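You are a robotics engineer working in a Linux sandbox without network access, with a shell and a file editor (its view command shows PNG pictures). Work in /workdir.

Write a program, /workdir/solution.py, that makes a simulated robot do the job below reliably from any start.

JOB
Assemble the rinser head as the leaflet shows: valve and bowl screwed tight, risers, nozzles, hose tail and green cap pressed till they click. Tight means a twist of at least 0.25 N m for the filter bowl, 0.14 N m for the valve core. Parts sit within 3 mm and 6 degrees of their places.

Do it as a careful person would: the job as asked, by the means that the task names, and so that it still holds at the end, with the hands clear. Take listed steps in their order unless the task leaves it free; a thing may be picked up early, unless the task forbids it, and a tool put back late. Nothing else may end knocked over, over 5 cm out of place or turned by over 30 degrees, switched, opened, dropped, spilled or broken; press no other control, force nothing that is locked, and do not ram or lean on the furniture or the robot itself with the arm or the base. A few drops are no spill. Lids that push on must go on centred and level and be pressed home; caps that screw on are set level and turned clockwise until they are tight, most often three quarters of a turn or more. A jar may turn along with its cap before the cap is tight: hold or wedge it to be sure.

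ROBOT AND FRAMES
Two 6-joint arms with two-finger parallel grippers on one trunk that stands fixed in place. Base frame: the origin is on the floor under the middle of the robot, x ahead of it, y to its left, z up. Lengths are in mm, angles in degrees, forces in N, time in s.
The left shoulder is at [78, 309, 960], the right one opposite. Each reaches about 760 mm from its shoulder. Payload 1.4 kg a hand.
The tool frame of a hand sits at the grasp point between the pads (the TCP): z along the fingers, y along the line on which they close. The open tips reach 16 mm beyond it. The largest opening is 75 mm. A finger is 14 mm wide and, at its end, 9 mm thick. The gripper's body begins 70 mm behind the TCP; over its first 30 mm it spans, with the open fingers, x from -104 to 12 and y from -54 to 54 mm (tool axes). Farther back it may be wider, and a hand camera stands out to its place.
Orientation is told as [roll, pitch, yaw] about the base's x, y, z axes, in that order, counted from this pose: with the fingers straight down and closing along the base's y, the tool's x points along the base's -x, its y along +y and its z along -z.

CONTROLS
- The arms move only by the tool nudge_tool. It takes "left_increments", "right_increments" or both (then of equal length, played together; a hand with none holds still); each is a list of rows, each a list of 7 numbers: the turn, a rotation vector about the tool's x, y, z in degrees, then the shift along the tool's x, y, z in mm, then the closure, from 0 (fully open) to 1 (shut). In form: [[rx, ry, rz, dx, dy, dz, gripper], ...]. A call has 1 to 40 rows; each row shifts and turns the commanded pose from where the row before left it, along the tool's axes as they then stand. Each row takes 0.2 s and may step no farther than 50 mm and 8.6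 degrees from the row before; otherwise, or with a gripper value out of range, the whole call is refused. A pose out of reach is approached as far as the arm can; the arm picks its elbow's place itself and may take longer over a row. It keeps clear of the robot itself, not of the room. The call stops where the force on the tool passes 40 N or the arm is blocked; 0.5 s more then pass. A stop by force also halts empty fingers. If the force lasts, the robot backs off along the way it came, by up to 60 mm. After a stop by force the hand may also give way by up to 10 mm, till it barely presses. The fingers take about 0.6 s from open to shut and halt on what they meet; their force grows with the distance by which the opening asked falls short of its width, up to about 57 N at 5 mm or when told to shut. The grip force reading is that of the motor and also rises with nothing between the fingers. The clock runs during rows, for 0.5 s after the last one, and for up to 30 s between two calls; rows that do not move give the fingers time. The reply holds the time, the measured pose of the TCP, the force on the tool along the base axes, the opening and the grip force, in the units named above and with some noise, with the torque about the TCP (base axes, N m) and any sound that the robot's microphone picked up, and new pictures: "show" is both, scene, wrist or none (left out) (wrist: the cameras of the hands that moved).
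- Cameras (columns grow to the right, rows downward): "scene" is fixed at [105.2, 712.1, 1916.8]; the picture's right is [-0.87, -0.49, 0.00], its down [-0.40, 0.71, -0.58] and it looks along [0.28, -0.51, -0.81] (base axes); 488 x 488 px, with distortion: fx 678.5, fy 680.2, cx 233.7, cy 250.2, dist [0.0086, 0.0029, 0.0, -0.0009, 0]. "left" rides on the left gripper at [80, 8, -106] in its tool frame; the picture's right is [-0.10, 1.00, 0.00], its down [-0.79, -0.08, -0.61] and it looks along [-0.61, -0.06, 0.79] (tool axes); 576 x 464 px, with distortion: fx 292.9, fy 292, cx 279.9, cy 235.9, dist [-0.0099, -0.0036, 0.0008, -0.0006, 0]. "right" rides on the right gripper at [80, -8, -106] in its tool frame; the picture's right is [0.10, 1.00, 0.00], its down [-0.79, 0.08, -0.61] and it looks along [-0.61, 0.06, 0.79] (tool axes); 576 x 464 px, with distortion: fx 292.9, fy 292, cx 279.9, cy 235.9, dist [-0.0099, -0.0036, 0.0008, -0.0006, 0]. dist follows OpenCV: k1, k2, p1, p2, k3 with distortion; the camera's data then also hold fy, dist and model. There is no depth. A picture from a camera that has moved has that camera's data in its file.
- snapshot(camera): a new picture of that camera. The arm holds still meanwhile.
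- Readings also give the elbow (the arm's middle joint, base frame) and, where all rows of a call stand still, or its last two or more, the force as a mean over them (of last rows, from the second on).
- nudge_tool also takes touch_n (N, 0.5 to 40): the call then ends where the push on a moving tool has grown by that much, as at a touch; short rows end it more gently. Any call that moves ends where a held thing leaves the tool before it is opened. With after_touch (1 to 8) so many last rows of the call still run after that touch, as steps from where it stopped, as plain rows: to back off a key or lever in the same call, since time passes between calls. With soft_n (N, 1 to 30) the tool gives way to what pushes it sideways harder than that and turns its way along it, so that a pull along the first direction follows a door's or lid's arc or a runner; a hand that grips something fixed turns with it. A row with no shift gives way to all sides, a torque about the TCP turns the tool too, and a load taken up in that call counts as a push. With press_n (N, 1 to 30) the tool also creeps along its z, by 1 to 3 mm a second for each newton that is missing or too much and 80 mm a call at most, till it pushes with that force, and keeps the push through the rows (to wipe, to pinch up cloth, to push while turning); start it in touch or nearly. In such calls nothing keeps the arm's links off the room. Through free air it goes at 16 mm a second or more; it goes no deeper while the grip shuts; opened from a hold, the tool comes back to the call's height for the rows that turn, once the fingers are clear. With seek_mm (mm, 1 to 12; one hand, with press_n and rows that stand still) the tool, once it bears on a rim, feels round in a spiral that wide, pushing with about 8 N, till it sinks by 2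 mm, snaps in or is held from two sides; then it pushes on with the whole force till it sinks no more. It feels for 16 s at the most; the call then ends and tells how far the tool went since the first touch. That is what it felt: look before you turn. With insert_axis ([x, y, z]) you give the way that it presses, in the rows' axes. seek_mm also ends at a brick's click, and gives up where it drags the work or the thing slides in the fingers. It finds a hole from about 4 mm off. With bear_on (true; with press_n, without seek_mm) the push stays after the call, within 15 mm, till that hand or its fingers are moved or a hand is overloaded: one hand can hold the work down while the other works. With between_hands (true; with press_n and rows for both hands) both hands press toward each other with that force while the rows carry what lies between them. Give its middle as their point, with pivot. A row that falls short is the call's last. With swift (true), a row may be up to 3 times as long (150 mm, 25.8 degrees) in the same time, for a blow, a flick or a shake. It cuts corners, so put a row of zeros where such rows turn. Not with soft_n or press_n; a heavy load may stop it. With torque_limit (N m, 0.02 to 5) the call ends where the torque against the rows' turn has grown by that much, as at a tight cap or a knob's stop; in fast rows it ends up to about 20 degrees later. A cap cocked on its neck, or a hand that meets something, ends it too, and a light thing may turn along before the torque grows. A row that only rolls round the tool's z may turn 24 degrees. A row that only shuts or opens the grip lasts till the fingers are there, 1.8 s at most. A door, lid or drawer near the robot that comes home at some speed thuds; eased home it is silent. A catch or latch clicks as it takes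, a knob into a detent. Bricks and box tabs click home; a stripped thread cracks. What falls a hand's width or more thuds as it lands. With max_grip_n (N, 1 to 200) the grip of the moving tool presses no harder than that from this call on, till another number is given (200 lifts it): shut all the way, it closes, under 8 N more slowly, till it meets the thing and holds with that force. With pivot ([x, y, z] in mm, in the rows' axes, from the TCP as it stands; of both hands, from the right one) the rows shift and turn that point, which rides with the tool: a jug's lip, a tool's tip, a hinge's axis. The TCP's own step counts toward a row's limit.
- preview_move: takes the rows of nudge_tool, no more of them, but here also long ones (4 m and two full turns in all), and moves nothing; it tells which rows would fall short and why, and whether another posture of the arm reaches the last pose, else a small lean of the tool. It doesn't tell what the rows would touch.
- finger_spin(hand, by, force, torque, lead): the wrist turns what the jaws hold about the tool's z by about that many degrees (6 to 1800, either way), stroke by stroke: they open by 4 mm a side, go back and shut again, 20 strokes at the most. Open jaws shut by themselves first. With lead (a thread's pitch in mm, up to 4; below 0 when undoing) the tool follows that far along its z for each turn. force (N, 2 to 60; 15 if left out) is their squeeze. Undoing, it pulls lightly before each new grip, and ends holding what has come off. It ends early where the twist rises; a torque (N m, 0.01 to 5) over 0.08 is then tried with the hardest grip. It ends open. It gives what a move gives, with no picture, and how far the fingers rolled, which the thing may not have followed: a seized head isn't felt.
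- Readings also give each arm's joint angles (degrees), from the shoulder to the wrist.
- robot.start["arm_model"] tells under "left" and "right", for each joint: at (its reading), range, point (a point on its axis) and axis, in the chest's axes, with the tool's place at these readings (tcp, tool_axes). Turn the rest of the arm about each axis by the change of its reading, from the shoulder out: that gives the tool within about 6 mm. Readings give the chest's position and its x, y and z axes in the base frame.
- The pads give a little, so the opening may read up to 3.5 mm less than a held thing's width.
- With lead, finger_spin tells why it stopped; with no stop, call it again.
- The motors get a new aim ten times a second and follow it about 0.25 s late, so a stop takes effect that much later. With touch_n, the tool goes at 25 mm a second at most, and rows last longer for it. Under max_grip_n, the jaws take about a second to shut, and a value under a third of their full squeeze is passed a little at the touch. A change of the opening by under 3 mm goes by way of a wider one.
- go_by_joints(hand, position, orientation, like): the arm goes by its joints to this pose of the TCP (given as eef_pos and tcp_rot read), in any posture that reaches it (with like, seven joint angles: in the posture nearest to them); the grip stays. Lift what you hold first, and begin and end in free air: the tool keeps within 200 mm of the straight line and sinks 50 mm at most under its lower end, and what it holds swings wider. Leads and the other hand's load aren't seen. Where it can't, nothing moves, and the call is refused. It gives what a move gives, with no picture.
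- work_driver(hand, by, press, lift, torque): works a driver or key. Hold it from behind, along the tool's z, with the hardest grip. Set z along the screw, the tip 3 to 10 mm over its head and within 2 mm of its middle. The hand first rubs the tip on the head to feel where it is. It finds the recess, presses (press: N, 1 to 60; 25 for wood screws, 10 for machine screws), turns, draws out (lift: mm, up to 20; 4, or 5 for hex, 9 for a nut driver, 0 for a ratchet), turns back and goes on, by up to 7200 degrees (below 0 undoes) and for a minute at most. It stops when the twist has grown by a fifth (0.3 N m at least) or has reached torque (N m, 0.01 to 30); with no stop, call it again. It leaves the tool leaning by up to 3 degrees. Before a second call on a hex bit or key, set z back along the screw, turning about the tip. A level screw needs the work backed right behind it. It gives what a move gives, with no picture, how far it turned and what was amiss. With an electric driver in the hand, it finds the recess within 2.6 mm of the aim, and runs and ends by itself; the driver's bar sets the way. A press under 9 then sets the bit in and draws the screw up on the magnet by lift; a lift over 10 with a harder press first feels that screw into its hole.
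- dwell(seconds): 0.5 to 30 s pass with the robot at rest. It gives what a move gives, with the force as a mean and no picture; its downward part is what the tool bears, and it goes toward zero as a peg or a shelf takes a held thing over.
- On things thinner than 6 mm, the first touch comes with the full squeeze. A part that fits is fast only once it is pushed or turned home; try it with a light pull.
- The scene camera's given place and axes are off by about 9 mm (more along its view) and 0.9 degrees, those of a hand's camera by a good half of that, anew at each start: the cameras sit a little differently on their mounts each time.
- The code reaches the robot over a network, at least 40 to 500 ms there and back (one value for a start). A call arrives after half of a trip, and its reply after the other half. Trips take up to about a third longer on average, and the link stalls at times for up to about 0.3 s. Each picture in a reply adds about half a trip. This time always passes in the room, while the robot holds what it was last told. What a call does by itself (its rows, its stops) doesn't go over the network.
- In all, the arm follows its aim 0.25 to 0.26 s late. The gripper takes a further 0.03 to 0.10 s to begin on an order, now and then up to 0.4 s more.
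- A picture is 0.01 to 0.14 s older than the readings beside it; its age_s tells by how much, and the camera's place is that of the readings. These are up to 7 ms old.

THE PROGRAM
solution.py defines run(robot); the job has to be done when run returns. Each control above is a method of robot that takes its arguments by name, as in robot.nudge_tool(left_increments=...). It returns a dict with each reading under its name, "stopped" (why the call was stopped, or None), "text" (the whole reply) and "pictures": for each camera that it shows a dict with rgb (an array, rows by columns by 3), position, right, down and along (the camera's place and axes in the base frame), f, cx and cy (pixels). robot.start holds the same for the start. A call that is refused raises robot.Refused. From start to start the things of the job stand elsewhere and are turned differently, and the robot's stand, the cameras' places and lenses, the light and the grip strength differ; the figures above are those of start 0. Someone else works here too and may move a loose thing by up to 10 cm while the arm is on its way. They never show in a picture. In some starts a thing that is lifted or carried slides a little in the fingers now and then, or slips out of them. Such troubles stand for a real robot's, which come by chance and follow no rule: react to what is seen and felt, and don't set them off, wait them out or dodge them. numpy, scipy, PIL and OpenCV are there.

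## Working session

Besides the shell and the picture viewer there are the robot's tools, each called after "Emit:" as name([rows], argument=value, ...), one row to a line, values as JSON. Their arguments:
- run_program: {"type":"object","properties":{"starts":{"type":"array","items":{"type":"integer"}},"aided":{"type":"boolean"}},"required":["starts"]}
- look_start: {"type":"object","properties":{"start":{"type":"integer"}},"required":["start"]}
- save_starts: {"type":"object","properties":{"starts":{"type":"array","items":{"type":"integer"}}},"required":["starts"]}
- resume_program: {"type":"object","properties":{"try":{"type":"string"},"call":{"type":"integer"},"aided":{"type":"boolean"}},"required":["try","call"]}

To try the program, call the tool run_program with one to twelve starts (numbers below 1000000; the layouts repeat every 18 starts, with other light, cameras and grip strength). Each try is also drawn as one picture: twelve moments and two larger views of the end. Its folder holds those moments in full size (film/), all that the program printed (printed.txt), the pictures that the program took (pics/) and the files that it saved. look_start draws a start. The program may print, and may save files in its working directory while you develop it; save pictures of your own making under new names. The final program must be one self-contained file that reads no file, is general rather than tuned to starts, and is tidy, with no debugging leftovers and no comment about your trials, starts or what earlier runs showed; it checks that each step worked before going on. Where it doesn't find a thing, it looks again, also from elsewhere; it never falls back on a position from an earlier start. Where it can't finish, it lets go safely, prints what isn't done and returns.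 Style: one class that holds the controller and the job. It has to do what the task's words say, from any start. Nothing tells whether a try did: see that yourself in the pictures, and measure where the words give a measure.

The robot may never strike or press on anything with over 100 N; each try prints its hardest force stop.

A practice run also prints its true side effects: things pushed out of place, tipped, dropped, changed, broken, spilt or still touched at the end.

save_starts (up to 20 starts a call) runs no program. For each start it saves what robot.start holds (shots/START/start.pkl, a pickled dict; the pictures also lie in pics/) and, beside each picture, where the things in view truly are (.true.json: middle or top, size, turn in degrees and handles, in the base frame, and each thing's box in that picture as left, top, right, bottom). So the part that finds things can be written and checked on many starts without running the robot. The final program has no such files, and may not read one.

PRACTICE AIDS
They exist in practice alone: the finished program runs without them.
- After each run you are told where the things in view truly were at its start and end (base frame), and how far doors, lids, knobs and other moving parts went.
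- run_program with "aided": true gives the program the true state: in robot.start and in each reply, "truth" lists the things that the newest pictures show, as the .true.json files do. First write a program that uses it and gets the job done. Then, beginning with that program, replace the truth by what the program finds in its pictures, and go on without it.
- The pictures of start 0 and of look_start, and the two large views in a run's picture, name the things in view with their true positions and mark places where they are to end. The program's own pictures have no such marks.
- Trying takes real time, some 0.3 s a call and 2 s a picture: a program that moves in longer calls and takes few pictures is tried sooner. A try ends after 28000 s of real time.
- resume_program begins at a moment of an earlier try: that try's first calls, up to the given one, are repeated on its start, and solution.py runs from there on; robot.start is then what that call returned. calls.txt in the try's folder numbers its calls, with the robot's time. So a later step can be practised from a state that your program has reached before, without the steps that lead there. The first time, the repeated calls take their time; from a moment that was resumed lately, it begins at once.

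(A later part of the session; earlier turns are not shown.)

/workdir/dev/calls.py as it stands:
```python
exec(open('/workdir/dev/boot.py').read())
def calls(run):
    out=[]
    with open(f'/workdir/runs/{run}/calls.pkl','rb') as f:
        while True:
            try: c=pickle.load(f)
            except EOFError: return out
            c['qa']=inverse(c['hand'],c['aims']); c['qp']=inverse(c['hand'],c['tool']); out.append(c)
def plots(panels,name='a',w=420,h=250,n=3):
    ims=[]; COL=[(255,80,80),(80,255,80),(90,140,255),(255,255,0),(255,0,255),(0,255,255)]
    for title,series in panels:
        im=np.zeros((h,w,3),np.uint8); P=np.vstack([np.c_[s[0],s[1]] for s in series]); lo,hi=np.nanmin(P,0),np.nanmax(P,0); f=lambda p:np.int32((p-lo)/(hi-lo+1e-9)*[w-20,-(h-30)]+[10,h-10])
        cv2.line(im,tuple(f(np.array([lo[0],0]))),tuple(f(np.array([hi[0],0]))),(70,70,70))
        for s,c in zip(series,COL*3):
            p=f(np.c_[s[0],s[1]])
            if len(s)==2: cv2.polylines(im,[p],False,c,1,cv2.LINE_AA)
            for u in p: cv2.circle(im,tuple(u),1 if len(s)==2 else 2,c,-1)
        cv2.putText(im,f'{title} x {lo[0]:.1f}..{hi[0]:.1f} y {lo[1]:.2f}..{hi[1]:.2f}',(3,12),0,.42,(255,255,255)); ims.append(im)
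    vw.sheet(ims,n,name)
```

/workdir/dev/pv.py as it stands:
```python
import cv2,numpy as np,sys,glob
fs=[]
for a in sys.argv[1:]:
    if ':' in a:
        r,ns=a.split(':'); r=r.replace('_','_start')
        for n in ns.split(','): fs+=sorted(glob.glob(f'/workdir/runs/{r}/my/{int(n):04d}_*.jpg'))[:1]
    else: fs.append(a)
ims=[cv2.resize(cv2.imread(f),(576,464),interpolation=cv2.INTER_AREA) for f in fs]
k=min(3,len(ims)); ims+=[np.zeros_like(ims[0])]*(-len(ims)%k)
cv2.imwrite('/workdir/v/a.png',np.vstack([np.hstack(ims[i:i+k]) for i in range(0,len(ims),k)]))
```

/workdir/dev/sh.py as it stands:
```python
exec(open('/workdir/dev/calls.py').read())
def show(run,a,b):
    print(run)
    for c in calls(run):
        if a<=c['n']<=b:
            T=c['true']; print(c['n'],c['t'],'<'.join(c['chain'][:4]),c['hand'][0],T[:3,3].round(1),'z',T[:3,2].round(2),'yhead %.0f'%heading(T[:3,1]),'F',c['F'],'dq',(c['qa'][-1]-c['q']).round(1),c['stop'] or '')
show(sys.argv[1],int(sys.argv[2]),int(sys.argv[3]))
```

View /workdir/v/a.png

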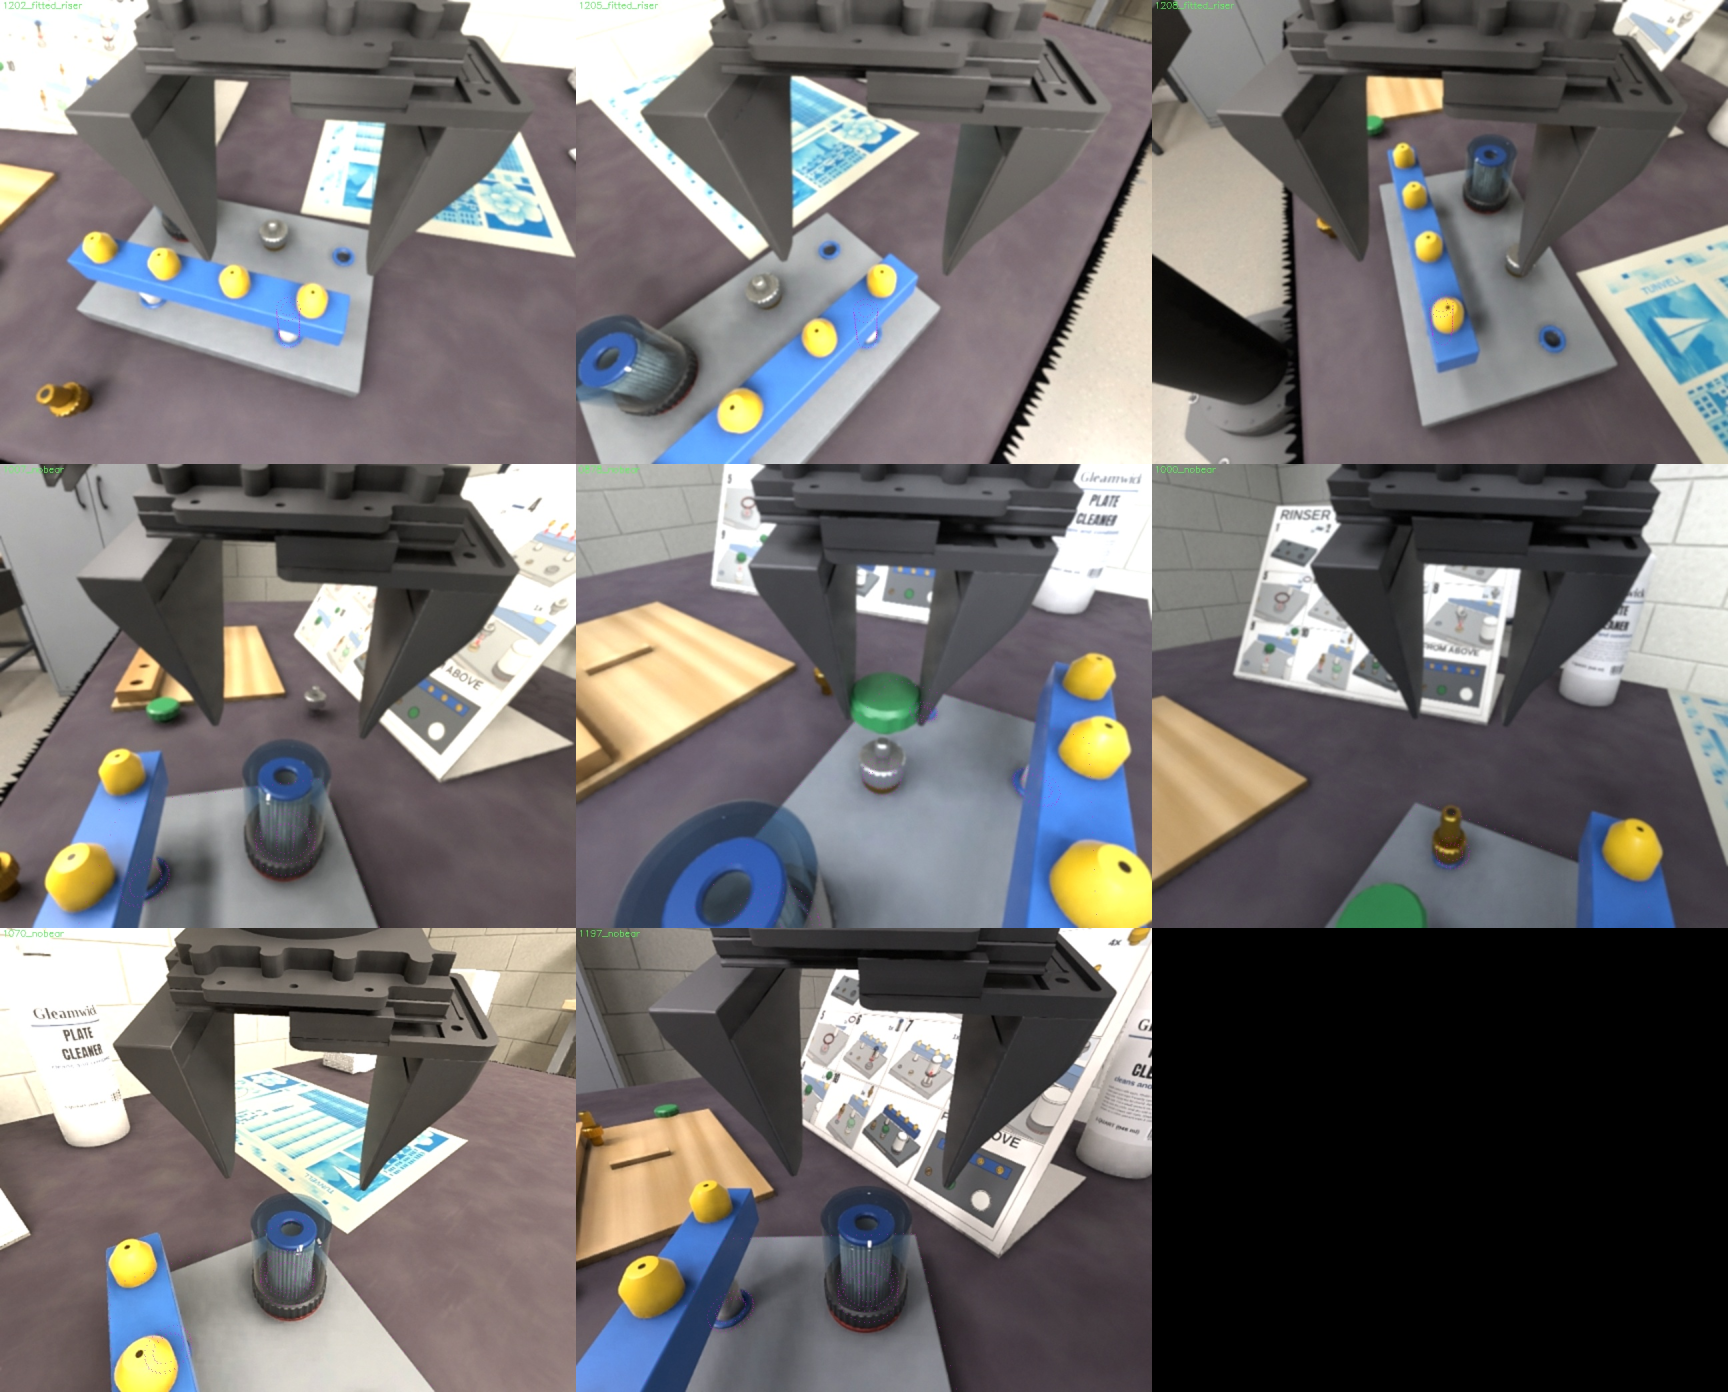

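```bash
cd /workdir; export OMP_NUM_THREADS=1 OPENBLAS_NUM_THREADS=1; sed -n 110,208p src/b_shapes.py; cat dev/br.py | head -60
```

```text
            yield cord + solid.half[2] * aside, tangents, -aside
        return
    ends = [solid.middle - Z * solid.half[2], solid.middle + Z * solid.half[2]]
    for end, radius in list(zip(ends, solid.radii))[:2 if solid.half[2] else 1]:
        for size in filter(None, (radius, solid.bore)):
            spokes = ring(int(np.clip(2.5 * size, 12, 40)))
            yield end + size * spokes, np.cross(Z, spokes), solid.middle - end - (2 * size - radius - solid.bore) * spokes
    local = eye - solid.middle
    if solid.half[2] > 2:
        slope = (solid.radii[1] - solid.radii[0]) / (2 * solid.half[2])
        grazing = (solid.radii.mean() + slope * local[2]) / max(norm(local[:2]), 1e-6)
        if abs(grazing) < 1:
            for sense in (-1, 1):
                spoke = turn(Z * (heading(local) + sense * np.degrees(np.arccos(grazing))))[:3, 0]
                yield line(ends[0] + spoke * solid.radii[0], ends[1] + spoke * solid.radii[1])


def hidden_by(shape, points, eye, steps=(0.8, 2, 3.5, 5.5, 8, 11, 15, 20, 26, 34, 45)):
    rays = points[:, None] + unit(eye - points)[:, None] * np.array(steps)[:, None]
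    return distance_to([solid for solid in shape if solid.colour != "glass"], rays).min(1) < -0.2


def outline(shape, eye):
    """The visible edges of a shape: points, tangents, the ways into their solid, and its colour."""
    runs = [(*run, np.full(len(run[0]), COLOUR[solid.colour])) for solid in shape for run in edges_of(solid, eye)]
    fields = [np.concatenate(field) for field in zip(*runs)]
    seen = ~hidden_by(shape, fields[0], eye)
    return [field[seen] for field in fields]


def skin_of(shape, count):
    """About so many points spread over a shape's surface, with normals scaled by area, and colours."""
    solids = [solid for solid in shape if solid.half[2] > 0]
    step = np.sqrt(sum(7 * solid.half @ np.roll(solid.half, 1) for solid in solids) / count)

    def spread(half):
        number = max(int(round(2 * half / step)), 1)
        return (np.arange(number) + 0.5) * 2 * half / number - half, 2 * half / number

    rows = []
    for solid in solids:
        patches = []
        if solid.radii is None:
            for axis, sense in itertools.product(range(3), (-1, 1)):
                depth, (us, du), (vs, dv) = solid.half[axis], *map(spread, np.roll(solid.half, -axis)[1:])
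                patches += [(np.roll([sense * depth, u, v], axis), np.roll(X, axis) * sense * du * dv)
                            for u in us for v in vs]
        else:
            heights, tall = spread(solid.half[2])
            taper = (solid.radii[0] - solid.radii[1]) / (2 * solid.half[2])
            bands = [(solid.radii.mean() - taper * z, z, tall, taper * tall) for z in heights]
            for sense, radius in zip((-1, 1), solid.radii):
                offsets, wide = spread((radius - solid.bore) / 2)
                bands += [((radius + solid.bore) / 2 + r, sense * solid.half[2], 0, sense * wide) for r in offsets]
            for radius, z, out, up in bands:
                spokes = ring(max(int(2 * np.pi * radius / step), 4))
                patches += [(s * radius + Z * z, (s * out + Z * up) * 2 * np.pi * radius / len(spokes)) for s in spokes]
        rows += [(solid.middle + point, normal, COLOUR[solid.colour]) for point, normal in patches]
    points, normals, colours = map(np.array, zip(*rows))
    outside = distance_to(shape, points + 0.3 * unit(normals)) > 0
    return Record(points=points[outside], normals=normals[outside], colours=colours[outside])


def hull_of(solid):
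    """The corners of a solid, a round one taken as a polygon."""
    if solid.radii is None:
        return solid.middle + solid.half * list(itertools.product((-1, 1), repeat=3))
    return np.vstack([solid.middle + Z * end * solid.half[2] + ring(24) * r for end, r in zip((-1, 1), solid.radii)])


def corners_of(shape):
    """Points along the edges of a shape, among them those that it can rest on."""
    return np.vstack([np.vstack([run[0] for run in edges_of(solid, solid.middle)]) if solid.radii is None
                      else hull_of(solid) for solid in shape if solid.half[2] > 0])


SKIN = {kind: skin_of(SHAPES[kind], 200) for kind in PARTS}
CORNERS = {kind: corners_of(SHAPES[kind]) for kind in PARTS}
BULK = {kind: np.vstack([CORNERS[kind][::3], Z * HEIGHT[kind] / 2]) for kind in PARTS}

# One finger at no opening, in the tool's frame: its outer edge nearest the camera, its inner edge farthest from it.
FINGER_OUTER = np.array([[6.8, 2.5, 13.9], [7.2, 7.1, -13.5], [8.5, 21.6, -52.0], [5.8, 23.7, -66.2]])
FINGER_INNER = np.array([[4.7, 0.0, 14.5], [-4.4, 0.0, 14.4], [-16.5, -0.2, 0.1], [-45.6, 1.6, -33.2]])


def finger_edges(gap):
    share = np.linspace(0.12, 0.88, 7)[:, None]
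    points, tangents = [], []
    for side, corners in itertools.product((1, -1), (FINGER_OUTER, FINGER_INNER)):
        corners = (corners + Y * gap / 2) * [1, side, 1]
        for a, b in zip(corners, corners[1:]):
            points.append(a + (b - a) * share)
            tangents.append(np.tile(unit(b - a), (len(share), 1)))
    for side in (1, -1):
        points.append([(FINGER_OUTER[0] * [1, 0.5, 1] + Y * gap / 2) * [1, side, 1]] * 2)
        tangents.append([Y] * 2)
    return np.vstack(points), np.vstack(tangents)


"usage: br.py RUNPREFIX : one-line story of each run"
import sys,glob,re
for d in sorted(glob.glob(f'/workdir/runs/{sys.argv[1]}*'),key=lambda d:int(re.findall(r'start(\d+)',d)[0])):
    out=[]
    try: L=open(d+'/log.txt').read().split('\n')
    except OSError: continue
    for l in L:
        w=l.split()
        if not w: continue
        if w[0]=='MOVE': out.append(('' if w[3]=='final' else '~')+w[1][:3]+w[2][0].upper()+(w[w.index('>')+1] if w[3]=='final' else ''))
        elif w[0]=='TRY': out.append('+' if w[2]=='True' else '-')
        elif w[0]=='POKE': out.append('poke-'+w[1][:3])
        elif w[0]=='FOUND' and w[1]!='13': out.append('FOUND'+w[1])
        elif w[0] in('SETBACK','GAVE'): out.append('<'+l.split('|')[0][8:].replace('the ','')[:34].strip()+'>')
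        elif w[0]=='stroke': out.append('s' if w[-1]=='False' else f'TIGHT{w[1]}')
        elif w[0]=='LOOKFOR': out.append('LOOK-'+w[1][:3])
        elif w[0] in('END','ABORT','cpu','Traceback'): out.append(' '.join(w[:5]))
        elif 'heard' in l: out+=[x.upper() for x in re.findall(r'pop|thud|crack',l)]
        elif 'stopped' in l: out.append('STOP')
        elif w[:2]==['##','GAP']: out.append('GAP')
        elif w[:2]==['##','track'] and w[-1]!='same': out.append(w[-1])
    print(re.findall(r'start(\d+)',d)[0]+':',re.sub(r'(s )+s',lambda m:f's*{m.group().count("s")}',' '.join(out)).replace(' +','+').replace(' -','-')[:int(sys.argv[2]) if len(sys.argv)>2 else 700])
```

```bash
cd /workdir; export OMP_NUM_THREADS=1 OPENBLAS_NUM_THREADS=1; python3 dev/br.py 032 1500 2>&1 | cut -c1-1800; python3 dev/moved.py 032 2>&1 | cut -c1-400
```

```text
18: risR0+ ~risL risR0+ ~barL barR0+ POP nozR0 POP POP+ nozR0 <fingers missed nozzle> nozR0 LOST GAP <nozzle does not show where it was> LOOK-noz ~nozL nozR-8 POP+ ~nozR nozR0 POP POP+ ~nozL nozR0 POP+ poke-noz ~seaL seaR0+ ~carL carR0+ ~bowR bowR0+ s*4 TIGHT1092.0 ~corL corR0+ s*8 TIGHT1264.0 ~capL capR-8+ poke-cap ~taiL taiR-15---+ END clicks 8 left 0 cpu 211 rss 326
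19: ~risL risR0+ ~risL risR0+ ~barL barR0-+ ~nozL nozR0+ ~nozL nozR0 POP POP+ ~nozL ~nozR ~nozL nozR0 LOST <nozzle does not show where it was> GAP GAP LOOK-noz ~nozL ~nozR ~nozL nozR0-+ ~carL ~nozL nozR-23+ ~seaL seaR-23 <seal sits awry in fingers> seaR-23+ carR8+ ~bowL bowR8+ s*7 TIGHT1092.0 <manifold is not where it was> ~corL corR-8+ s*5 TIGHT1268.0 GAP <a fitted part does not show> LOOK-ris LOOK-ris <a riser is nowhere to be seen> ABORT t 2327.7 cpu 344 rss 270
20: ~risL risR8+ ~risL risR0+ ~barL ~barL barR-10+ nozR15 POP POP+ nozR8 POP+ nozR0+ ~nozL nozR0+ seaL8+ carL15+ ~bowL bowR0+ s*4 TIGHT1092.0 ~corL corR-15+ s*7 TIGHT1264.0 ~capL capR-15 <manifold is not where it was> capR-15+ ~taiL taiR-23+ poke-tai <manifold is not where it was> poke-tai END clicks 8 left 0 cpu 209 rss 276
21: ~risR risR0+ ~risL risR0+ ~barL barR-10-+ nozR0 POP POP+ ~nozL nozR-8 POP+ ~nozL nozR-8 POP+ ~nozL nozR-8+ ~seaL seaR0+ carR8-+ ~bowL bowR0+ s*4 TIGHT1092.0 corR0+ s*5 TIGHT1264.0 capR0+ ~taiR taiR0+ END clicks 8 left 0 cpu 169 rss 295
22: risR0+ ~risL risR0+ ~barL barR-10+ POP POP nozR-8 POP+ ~nozL nozR-8 POP- POP+ ~nozL nozR-8 POP+ ~nozL nozR-8 POP+ poke-noz ~seaL seaR0+ carR0+ ~bowR bowR0+ s*4 TIGHT1096.0 corR-23--+ s*6 TIGHT1292.0 capR8+ poke-cap taiR0+ END clicks 8 left 0 cpu 208 rss 292
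23: risR8+ ~risL <riser slipped out of fingers> LOOK-ris ~risR ~risR OTHER ~risL GAP LOOK-noz ~risL ~risR ~risL risR15--+ ~barL barR-10 POP-- POP POP+ ~nozL nozR0 POP+ ~nozL nozR15+ ~nozL ~nozL nozR0-+ ~nozL ~nozL nozR8 POP-+ poke-noz ~seaL seaR0+ ~carL carR-15--+ ~bowL bowR8-+ s*6 TIGHT1096.0 <manifold is not where it was> ~corL corR-8----+ s*8 TIGHT1280.0 ABORT t 2437.1 cpu 269 rss 271
24: risR0+ ~risL risR0+ ~barL barR0 POP POP+ POP nozR0 POP+ nozR0 POP+ ~nozR nozR0+ ~nozL ~nozR nozR0+ ~seaL seaR0+ ~carL carR0+ ~bowL bowR0+ s*4 TIGHT1096.0 corR8+ s*5 TIGHT1264.0 capR8+ ~taiL taiR-8+ END clicks 8 left 0 cpu 209 rss 270
25: risR15+ ~risL risR8+ ~barL barR0+ nozR-23 POP POP+ nozR-23+ ~nozL nozR8 POP+ ~nozR nozR8 POP-+ poke-noz POP POP poke-ris poke-ris POP poke-noz POP POP poke-noz POP poke-noz poke-noz seaR8 <seal sits awry in fingers> seaR0--+ ~carR carR0+ ~bowR bowR0-+ s*4 TIGHT1096.0 corR8+ s*6 TIGHT1280.0 ~capL capR0+ taiR0-+ END clicks 8 left 0 cpu 190 rss 278
26: FOUND12 ~risR risR-23--+ ~risL risR0+ ~barL barR-10 POP POP+ POP nozR23 POP+ nozR-15 LOST GAP <nozzle does not show where it was> LOOK-noz ~nozL nozR0 <right hand's fingers met something> nozR-8 POP+ ~nozL nozR-15+ ~nozR nozR0+ seaR8 <seal sits awry in fingers> seaR0+ LOOK-car ~carL carR0+ bowR0-+ s*4 TIGHT1100.0 ~corR corR0+ s*8 TIGHT1264.0 capR0+ taiR-23---+ ABORT t 2361.6 cpu 221 rss 280
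27: ~risL ~risL <left hand's fingers met something> ~risL risR0+ <no grasp reaches riser> LOOK-ris LOOK-ris ~risR LOST <riser does not show where it was> LOOK-ris ~risR <fingers missed riser> ~risR LOST <riser does not show where it was> LOOK-ris LOOK-ris ~risR LOST <riser does not show where it was> LOOK-ris ~risR LOST <riser does not show where it was> LOOK-ris LOOK-ris ~risR LOST <riser does not show where it was> LOOK-ris ~risR <fingers missed riser> ~risR LOST <riser does not show where it was> ABORT t 646.9 cpu 233 rss 270
28: ~risL risR0+ ~risL risR-8+ ~barL barR-10- POP--+ ~nozL nozR-8+ ~nozL nozR0 POP POP+ ~nozL nozR-8 POP-+ ~nozL ~nozL <left hand's fingers met something> ~nozL ~nozR OTHER ~nozR ~nozL OTHER ~nozL ~nozL nozR0 OTHER nozR0-+ POP POP poke-noz ~seaL seaR8 OTHER seaR8+ ~carL OTHER ~carL ~carL OTHER ~carL carR8--+ ~bowR ~bowL bowR8 OTHER bowR8-+ s*8 TIGHT1088.0 <manifold is not where it was> ABORT t 2301.8 cpu 236 rss 270
29: ~risL risR8+ risL0+ barL-20+ nozR0 POP+ nozL0 POP+ nozL15- POP+ ~capL ~nozR <right hand's fingers met something> ~nozR <right hand's fingers met something> ~nozR ~nozL OTHER ~nozR ~nozR OTHER ~nozR ~nozR OTHER ~nozL OTHER ~nozR nozL0+ poke-noz seaL0+ ~carR carL0+ ~bowR bowL0-+ s*4 TIGHT1092.0 ~corL corR8 OTHER corR8+ s*5 TIGHT1276.0 capL-30 <cap slipped out of fingers> LOOK-cap capL-30+ ~taiL taiR8+ END clicks 8 left 0 cpu 243 rss 270
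18: 
19: 422-436 seal[3,3,0]; 422-436 cartridge[3,2,0]; 422-436 board[3,3,0]
20: 
21: 
22: 203-203 cap[463,-225,212]; 203-207 cap[-463,225,-212]; 219-219 cap[463,-225,212]; 219-222 cap[-463,225,-212]; 222-222 cap[463,-225,212]; 222-237 cap[-463,225,-212]; 237-237 cap[463,-225,212]; 237-243 cap[-463,225,-212]; 314-314 cap[463,-225,212]; 314-320 cap[-463,225,-212]; 713-713 cap[463,-225,212]; 713-724 cap[-463,225,-212]
23: 107-115 nozzle[1,2,0]; 118-129 nozzle[3,-1,0]; 924-928 seal[0,-2,-6]t0
24: 603-705 bar[-2,1,0]; 603-705 riser[-2,2,0]; 603-705 riser[-1,2,0]; 603-705 nozzle[-2,1,0]
25: 180-180 cap[408,-309,212]; 180-183 cap[-408,309,-212]; 183-183 cap[408,-309,212]; 183-196 cap[-408,309,-212]; 196-196 cap[408,-309,212]; 196-200 cap[-408,309,-212]; 211-211 cap[408,-309,212]; 211-214 cap[-408,309,-212]; 214-214 cap[408,-309,212]; 214-231 cap[-408,309,-212]; 231-231 cap[408,-309,212]; 231-235 cap[-408,309,-212]
26: 299-299 cap[593,-117,221]; 299-303 cap[-593,117,-221]; 340-362 seal[-2,-3,0]; 340-362 bowl[-2,-3,0]; 340-362 nozzle[-1,-3,0]; 340-362 nozzle[-3,-3,0]; 340-362 nozzle[-2,-3,0]; 340-362 board[-3,-3,0]; 703-731 seal[1,-2,-7]t0
27: 284-294 manifold[-1,-3,0]; 284-294 riser[-3,-2,0]; 284-294 plate[2,-1,0]
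28: 515-536 bowl[2,-3,0]; 576-595 seal[1,6,0]; 576-595 tail[3,6,0]; 576-595 cap[1,5,0]; 576-595 board[1,6,0]; 1053-1197 bar[1,2,0]; 1053-1197 riser[1,2,0]; 1053-1197 riser[-1,3,0]; 1053-1197 nozzle[1,3,0]; 1053-1197 nozzle[2,1,0]; 1053-1197 nozzle[1,2,0]
29: 367-397 board[2,1,0]; 522-535 seal[4,4,0]; 522-535 cap[4,3,0]; 522-535 board[5,4,0]; 1032-1048 cap[-3,1,0]
```

```bash
cd /workdir; export OMP_NUM_THREADS=1 OPENBLAS_NUM_THREADS=1; for s in 18 19 26; do echo "== $s"; grep -B9 -A5 -m1 " LOST" runs/032_start$s/log.txt | cut -c1-170; done; for s in 28 29; do echo "== $s"; grep -B2 "OTHER" runs/032_start$s/log.txt | grep -v "^--\|bearings"| cut -c1-170; done
```

```text
== 18
  ## FITTED nozzle err [-0.5 -0.7  0.7] tilt 0.0/0 yaw 171.0 [-74.1  45.5  52.9] rise 0.1 clicks 1
CHECKPOINT step 3 call 243
MOVE nozzle right final -0 > 0 cost 7 t 428.8
  bearings True [-0.3 -2.2 -0.5]
  ## track nozzle err [-1.  -0.2 -0.1] tilt 0.0/0 yaw -157.0 [ 116.9 -118.9  -24.1] [ 0.1 -0.2 -0.2] same
  arrive 2 [0.4 0.3 1.5]
SETBACK the fingers missed the nozzle | advance pick grip t 445.1
MOVE nozzle right final -0 > 0 cost 7 t 445.1
  bearings True [-0.4 -2.5 -0.6]
  ## track nozzle err [ 61.  -23.2   3.9] tilt 0.0/90 yaw -111.0  [0. 0. 0.] LOST
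  ## GAP nozzle err [ 61.  -23.2   3.9] tilt 0.0/90 yaw -111.0 
SETBACK the nozzle does not show where it was | advance pick t 450.2
LOOKFOR nozzle [472.04 -81.23 752.85]
  bearings True [-0.2 -1.3 -1.1]
  bearings True [ 0.4 -1.1 -0.3]
== 19
MOVE nozzle left to [454.  -4. 740.] 0 > 0 cost 15 t 738.4
  bearings True [-1.6 -0.7  0.2]
  ## track nozzle err [-2.2 -3.2 -0.7] tilt 0.0/0 yaw -72.0  [ 2.  -1.9  0.2] same
  arrive 1 [-1.2 0.6 -0.4]
  ## held nozzle err [-2.3 -2.  -0.5] tilt 0.1/0 yaw -71.0  d [ 0.1 -0.   0.2 -0.1] q 0.78 s 1.56
  ## held nozzle err [-0.5 -1.9  0.2] tilt 0.6/1 yaw 19.0  d [ 0.1  0.  -0.1 -0.1] q 0.82 s 1.73
  bearings True [0.2 2.7 0.4]
MOVE nozzle right final 0 > 0 cost 8 t 782.3
  bearings False [0. 0. 0.]
  ## track nozzle err [ 31.2 -57.1   3.5] tilt 0.0/90 yaw 32.0  [0. 0. 0.] LOST
SETBACK the nozzle does not show where it was | advance pick t 794.6
LOOKOVER
  bearings True [ 0.5 -0.7  0.6]
  bearings True [-0.  -0.1 -0. ]
  ## GAP nozzle err [ 31.2 -57.1   3.5] tilt 0.0/90 yaw 32.0 
== 26
[289] 600.9 drive<lower r2  F=[1.6, 0.6, 2.1] g=16.3/56.9 heard: snap
[290] 602.2 drive<push r2  F=[-1.5, 0.0, 4.5] g=16.3/56.6 heard: pop
[292] 605.0 drive<push r2  F=[2.1, 0.2, 7.2] g=16.4/56.7 heard: snap
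  TRY nozzle True n 3 [0.1 -0.1 4.1] [0.9 -1.7 -1.2] low 2:[0.2 0.2 -0.7] press 18.0 [-0.8 0.8 -1.5] clicks 2
  bearings True [-0.1 -0.4  0.2]
  ## FITTED nozzle err [-1.9 -2.1 -0.3] tilt 0.0/2 yaw -89.0 [-74.9  46.5  53.9] rise -0.5 clicks 2
CHECKPOINT step 3 call 300
MOVE nozzle right final -15 > -15 cost 14 t 617.8
  bearings True [ 3.1 -2.8  0.5]
  ## track nozzle err [-1.7 62.8  2.6] tilt 0.0/90 yaw 1.0  [0. 0. 0.] LOST
  ## GAP nozzle err [-1.7 62.8  2.6] tilt 0.0/90 yaw 1.0 
SETBACK the nozzle does not show where it was | advance pick t 625.0
LOOKFOR nozzle [523.26 -29.19 760.56]
  bearings True [ 1.1 -1.3 -0.2]
  bearings True [ 1.7 -1.2  0.5]
== 28
MOVE nozzle right to [445. -13. 758.] -8 > -12 cost 65 t 1132.6
  ## track nozzle err [ 1.6  1.8 -0.5] tilt 90.0/90 yaw -94.0  [ 2.4  8.4 -0.6] OTHER
MOVE nozzle left to [466.  -4. 758.] -15 > -15 cost 52 t 1190.4
  ## track nozzle err [ 0.2 -6.6 -0.3] tilt 90.0/90 yaw -45.0  [  1.9 -12.4  -0.4] OTHER
MOVE nozzle right final 0 > 0 cost 8 t 1298.8
  ## track nozzle err [-2.2  6.6 -0.5] tilt 0.0/0 yaw -89.0  [-3.3 12.2  0.4] OTHER
MOVE seal right final 8 > 8 cost 12 t 1474.7
  ## track seal err [-2.2  5.5  1.3] tilt 0.0/0 yaw -140.0  [-3.1 12.8  1.6] OTHER
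MOVE cartridge left to [412. -10. 766.] 30 > -60 cost 25 t 1556.8
  ## track cartridge err [-2.8 -7.  -9.3] tilt 89.7/90 yaw -177.0  [-3.9 -5.8 -7.5] OTHER
  lookout 12 59
  ## track cartridge err [-0.2 -5.2  0.5] tilt 90.0/90 yaw -45.0  [  5.7 -10.7   0.7] OTHER
MOVE bowl right final 8 > 8 cost 12 t 1919.9
  ## track bowl err [-1.6  5.6  0.5] tilt 0.0/0 yaw -48.0  [-2.8 11.8  0.5] OTHER
== 29
MOVE nozzle left to [466.  60. 758.] 10 > 0 cost 47 t 744.9
  ## track nozzle err [-1.8 -1.1 -0.2] tilt 88.2/90 yaw 46.0  [-3.7 -1.9 -0.3] OTHER
MOVE nozzle right to [466.  60. 758.] -21 > -23 cost 46 t 809.0
  ## track nozzle err [-0.   0.1  0.1] tilt 90.0/90 yaw 164.0 [  29.9 -131.4  -28.1] [ 2.1  8.2 -0.1] OTHER
  lookout 12 57
  ## track nozzle err [-1.4 -1.9 -0.7] tilt 90.0/90 yaw 102.0 [162.4 -43.4 -19.1] [  1.1 -12.7  -0.8] OTHER
MOVE nozzle left to [445.  51. 758.] 0 > -10 cost 58 t 862.6
  ## track nozzle err [-1.5 -1.6 -1.6] tilt 86.9/90 yaw 102.0 [162.4 -43.4 -19.1] [-0.1  0.3 -0.9] OTHER
MOVE core right final 8 > 8 cost 9 t 1573.3
  ## track core err [-3.3  1.1 -3. ] tilt 4.5/0 yaw -176.0  [ 2.9  7.9 -3. ] OTHER
```

```bash
cd /workdir; export OMP_NUM_THREADS=1 OPENBLAS_NUM_THREADS=1; ls runs/032_start18/my | grep jpg | sed -n 16,24p; ls runs/032_start19/my | grep jpg | sed -n 36,52p;  ls runs/032_start26/my | grep jpg | sed -n 20,32p; python3 dev/sh.py 032_start18 244 256
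```

```text
0161_held_bar.jpg
0174_look_bar.jpg
0182_held_bar.jpg
0185_held_bar.jpg
0188_held_bar.jpg
0205_fitted_bar.jpg
0209_look_nozzle.jpg
0220_held_nozzle.jpg
0223_held_nozzle.jpg
0345_look_nozzle.jpg
0353_held_nozzle.jpg
0356_held_nozzle.jpg
0359_held_nozzle.jpg
0377_fitted_nozzle.jpg
0383_look_nozzle.jpg
0391_held_nozzle.jpg
0394_held_nozzle.jpg
0408_look_nozzle.jpg
0418_held_nozzle.jpg
0422_held_nozzle.jpg
0436_look_nozzle.jpg
0444_held_nozzle.jpg
0447_held_nozzle.jpg
0462_look_nozzle.jpg
0479_look_nozzle.jpg
0488_held_nozzle.jpg
0214_held_bar.jpg
0217_held_bar.jpg
0233_look_bar.jpg
0241_held_bar.jpg
0244_held_bar.jpg
0247_held_bar.jpg
0265_fitted_bar.jpg
0269_look_nozzle.jpg
0278_held_nozzle.jpg
0281_held_nozzle.jpg
0284_held_nozzle.jpg
0299_fitted_nozzle.jpg
0303_look_nozzle.jpg
032_start18
244 431.9 drive<follow<go<travel r [469.5 -77.  823.4] z [ 0.01  0.   -1.  ] yhead 90 F [0.5, -0.8, -0.3] dq [-0.1  1.4 -0.5  0.2  0.3 -0. ] 
246 433.6 still_view<picture<picture<pick r [470.1 -78.6 822. ] z [ 0. -0. -1.] yhead 90 F [-0.6, -0.3, 0.4] dq [ 0.   1.3 -0.6  0.3  0.3 -0. ] 
247 436.7 drive<follow<approach<pick r [473.9 -75.4 801.1] z [-0.01  0.   -1.  ] yhead 90 F [-0.4, 0.4, 0.0] dq [-0.1  1.5 -1.   0.5 -0.4  0.2] 
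248 438.0 drive<follow<approach<pick r [469.4 -82.  789.4] z [-0.02 -0.02 -1.  ] yhead 90 F [1.2, 0.3, 0.4] dq [-0.   0.   0.3 -0.5  0.3  0.2] 
249 439.3 drive<follow<approach<pick r [471.7 -82.9 775.1] z [-0.   -0.02 -1.  ] yhead 90 F [2.2, 0.6, -0.3] dq [ 0.1  0.  -0.1  0.   0.3  0.2] 
250 440.4 drive<follow<approach<pick r [469.  -80.2 768.9] z [-0.01 -0.01 -1.  ] yhead 90 F [0.7, -0.3, -0.5] dq [-0.1  0.1 -0.3  0.1 -0.3  0.1] 
251 441.5 drive<follow<approach<arrive r [472.3 -80.9 768.1] z [ 0.01 -0.02 -1.  ] yhead 90 F [0.4, -0.6, 0.3] dq [ 0.   0.1  0.1 -0.3  0.4  0.1] 
252 442.6 drive<arrive<arrive<pick r [472.5 -80.9 767.8] z [ 0.01 -0.01 -1.  ] yhead 90 F [0.4, -0.3, -0.3] dq [ 0.  -0.2  0.5 -0.4  0.1 -0. ] 
253 443.8 set_gap<grip<pick<advance r [472.5 -80.9 767.5] z [ 0.01 -0.01 -1.  ] yhead 90 F [1.0, 0.2, 0.3] dq [ 0.  -0.2  0.4 -0.3  0.1 -0. ] 
254 445.1 set_gap<grip<pick<advance r [472.6 -80.9 767. ] z [ 0.01 -0.01 -1.  ] yhead 90 F [0.4, 1.7, 0.2] dq [ 0.  -0.2  0.4 -0.3  0.1 -0. ] 
255 448.4 drive<follow<go<travel r [470.5 -78.9 819.1] z [-0. -0. -1.] yhead 150 F [0.7, 0.1, -1.4] dq [ 0.  -1.1 -0.8  0.7 -0.3 -0.8] 
```

```bash
cd /workdir; export OMP_NUM_THREADS=1 OPENBLAS_NUM_THREADS=1; grep -n "" runs/032_start18/calls.txt | sed -n 252,256p | cut -c1-400; python3 dev/pv.py 032_18:246,257 032_19:447,462 032_26:299,303; ls runs/032_start18/my | grep jpg | sed -n 25,30p
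```

```text
252:252 442.6 s nudge_tool
253:253 443.8 s nudge_tool
254:254 445.1 s nudge_tool
255:255 448.4 s nudge_tool
256:256 449.3 s go_by_joints
0226_held_nozzle.jpg
0242_fitted_nozzle.jpg
0246_look_nozzle.jpg
0257_look_nozzle.jpg
0268_look_nozzle.jpg
0277_held_nozzle.jpg
```

View /workdir/v/a.png

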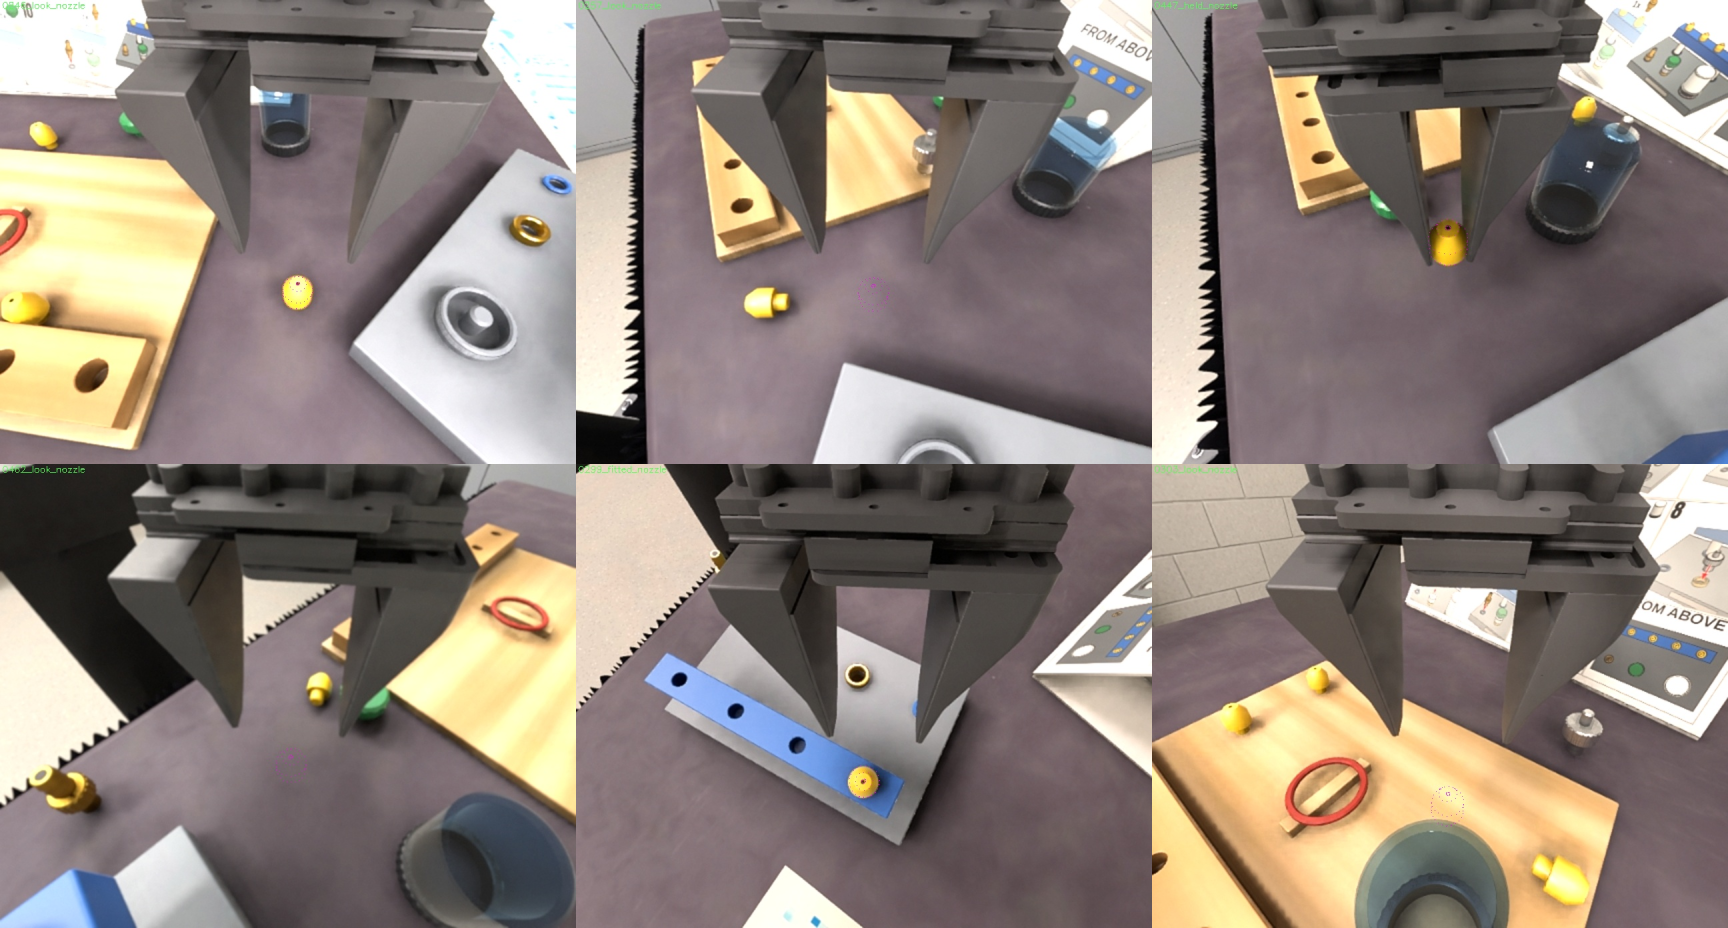

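```bash
cd /workdir; export OMP_NUM_THREADS=1 OPENBLAS_NUM_THREADS=1; for s in 19 25 26; do echo "== $s"; grep -B6 -A12 -m1 "awry" runs/032_start$s/log.txt | grep -v bearings| cut -c1-170; done; for s in 26 27 28 29; do echo "== $s"; grep -B4 "met something" runs/032_start$s/log.txt | grep -v "^--"| cut -c1-170; done
```

```text
== 19
MOVE seal right final -23 > -23 cost 22 t 1230.9
  ## track seal err [-3.3 -0.  -0.7] tilt 0.0/0 yaw -169.0  [-0.9  4.1 -0.4] same
  arrive 4 [-0.8 0.6 -0.2]
  ## held seal err [-3.7  0.1 -1.2] tilt 1.7/2 yaw -169.0  d [ 0.2  0.1 -0.1 -0. ] q 0.92 s 1.82
SETBACK the seal sits awry in the fingers | advance fit enter line_up t 1259.1
  ## held seal err [-2.6  1.6  2.5] tilt 0.6/1 yaw -169.0  d [ 0.   0.1 -0.  -0. ] q 0.98 s 1.88
MOVE seal right final -23 > -23 cost 23 t 1274.9
  ## track seal err [-3.9 -4.7 -0.2] tilt 0.0/0 yaw -170.0  [0.2 0.1 0.1] same
  arrive 3 [-1.2 -0.4 -1.1]
  ## held seal err [-2.9 -5.1 -0.9] tilt 0.9/1 yaw -168.0  d [ 0.4  0.  -0.4  0.1] q 0.96 s 1.92
  ## held seal err [-0.7  1.6 -0.2] tilt 0.4/0 yaw -148.0 [ 66.3 -36.7  39.3] d [-0.   0.   0.1 -0.2] q 0.83 s 1.78
  ## held seal err [ 0.  -0.2  0.7] tilt 1.8/1 yaw -149.0 [ 70.5 -41.6  26.3] d [ 0.3 -0.  -0.5  0. ] q 0.87 s 1.80
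  TRY seal True n 2 [-0.2 0.4 6.8] [0.3 -0.4 0.8] low 6:[-0.4 -0.1 -2.4] press 8.0 [-1.4 0.3 -1.6] clicks 6
== 25
   low 6:[1. -0.4 -3.] press 5.5 [-1.  1.3 2.7] clicks 6 / 6
MOVE seal right final 8 > 8 cost 11 t 894.1
  ## track seal err [-0.1 -1.6  0.4] tilt 0.0/0 yaw -89.0  [ 0.4 -1.  -0. ] same
  arrive 2 [-0.7 -1. -1.]
  ## held seal err [ 0.4 -2.6  0.6] tilt 0.6/0 yaw -87.0  d [1.9 0.1 0.4 0.4] q 0.93 s 1.26
SETBACK the seal sits awry in the fingers | advance fit enter line_up t 915.2
  ## held seal err [-2.6  1.7  2.5] tilt 0.6/1 yaw -147.0  d [-0.2  0.1  0.4 -0.3] q 0.82 s 1.65
MOVE seal right final 0 > 0 cost 9 t 932.8
  ## track seal err [ 0.3 -1.9  0.3] tilt 0.0/0 yaw -148.0  [-0.2 -1.   0.6] same
  arrive 1 [-1.2 -0.2 -0.6]
  ## held seal err [-0.4 -2.1  0.2] tilt 1.7/4 yaw -146.0  d [-1.3  0.1 -0.9 -0.4] q 0.74 s 1.65
  ## held seal err [-1.3  0.2  0.4] tilt 0.3/2 yaw 44.0 [ 68.2 -34.2  38.3] d [-0.   0.1 -0.1  0.1] q 0.87 s 1.35
  ## held seal err [-0.4  0.9  1.2] tilt 0.8/2 yaw 43.0 [ 69.3 -35.1  19.3] d [-0.1 -0.1  0.3 -0.2] q 0.92 s 1.40
  TRY seal False n 4 [1.7 -1.2 7.7] [0. 0.4 0.1] low 6:[-0.5 0.5 -3.3] press 8.0 [-0.8 0.5 2.5] clicks 6
== 26
CHECKPOINT step 6 call 512
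MOVE seal right final 8 > 8 cost 14 t 1037.3
  ## track seal err [3.2 1.4 0.6] tilt 0.0/0 yaw -90.0  [ 1.3 -0.6  0.2] same
  arrive 1 [0.1 -0.2 -0.9]
  ## held seal err [4.1 0.7 0.3] tilt 0.3/2 yaw -90.0  d [ 2.  -0.1  0.5  0.4] q 0.85 s 1.17
SETBACK the seal sits awry in the fingers | advance fit enter line_up t 1063.2
  ## held seal err [-2.1  0.7  0.1] tilt 0.5/1 yaw -160.0  d [-0.   0.1 -0.  -0.1] q 0.86 s 1.69
MOVE seal right final 0 > 0 cost 8 t 1085.3
  ## track seal err [2.8 1.6 0.6] tilt 0.0/0 yaw -160.0  [-0.5  1.3  0.9] same
  arrive 8 [0.8 0.7 0.8]
  ## held seal err [ 2.7  2.9 -0.2] tilt 1.4/6 yaw -161.0  d [ 0.2  0.1 -0.3 -0.3] q 0.43 s 1.22
  ## held seal err [-1.6  1.  -0.5] tilt 0.2/4 yaw 148.0 [ 68.7 -31.6  39.3] d [ 0.2  0.  -0.3 -0.1] q 0.57 s 1.47
  ## held seal err [-1.1 -0.7 -0.2] tilt 1.2/3 yaw 148.0 [ 69.3 -34.7  20.3] d [-0.3 -0.2  0.3 -0.1] q 0.73 s 1.60
  TRY seal True n 3 [0.3 -0.6 7.3] [-0.6 -0.1 -0.4] low 6:[1. -0.9 -3.] press 8.0 [1. -0.7 1.6] clicks 6
== 26
  bearings True [-1.5  2.9 -1.9]
MOVE nozzle right final -0 > 0 cost 11 t 687.0
  bearings True [ 2.6 -2.  -0.1]
  ## track nozzle err [ 0.6 -1.5 -0.4] tilt 0.0/0 yaw 174.0  [-1.2 -0.3  0.1] same
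SETBACK the right hand's fingers met something | advance pick arrive arrive t 729.6
== 27
  bearings True [ 2.3  3.2 -0.6]
MOVE riser left to [454.  -4. 740.] 30 > -60 cost 25 t 146.4
  bearings True [4.6 3.  2. ]
  ## track riser err [ 0.9 -1.   0.6] tilt 90.0/90 yaw -46.0  [-0.4 -0.4  0.6] same
SETBACK the left hand's fingers met something | advance pick arrive arrive t 174.6
== 28
  bearings True [ 0.1  0.  -1.6]
MOVE nozzle left to [442.  -4. 758.] 45 > -45 cost 95 t 1032.0
  bearings True [1.8 1.2 0.4]
  ## track nozzle err [ 0.   0.1 -1.3] tilt 180.0/180 yaw -179.0  [ 1.1  1.2 -0.4] same
SETBACK the left hand's fingers met something | advance pick arrive arrive t 1069.5
== 29
  bearings False [0. 0. 0.]
MOVE nozzle right to [463.  51. 758.] -25 > 18 cost 77 t 585.8
  bearings True [ 1.4 -3.1  0.2]
  ## track nozzle err [-0.7  0.7  0.5] tilt 122.0/123 yaw 173.0 [139.9  22.3 -26.1] [0.  1.3 0.3] same
SETBACK the right hand's fingers met something | advance pick arrive arrive t 624.4
MOVE nozzle right to [463.  51. 758.] -19 > 18 cost 80 t 636.6
  lookout 12 56
  bearings True [ 1.5 -2.7  0.2]
  ## track nozzle err [-0.6  1.8  0.6] tilt 122.0/123 yaw 173.0 [139.9  22.3 -26.1] [0.1 1.1 0.1] same
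SETBACK the right hand's fingers met something | advance pick arrive arrive t 672.7
```

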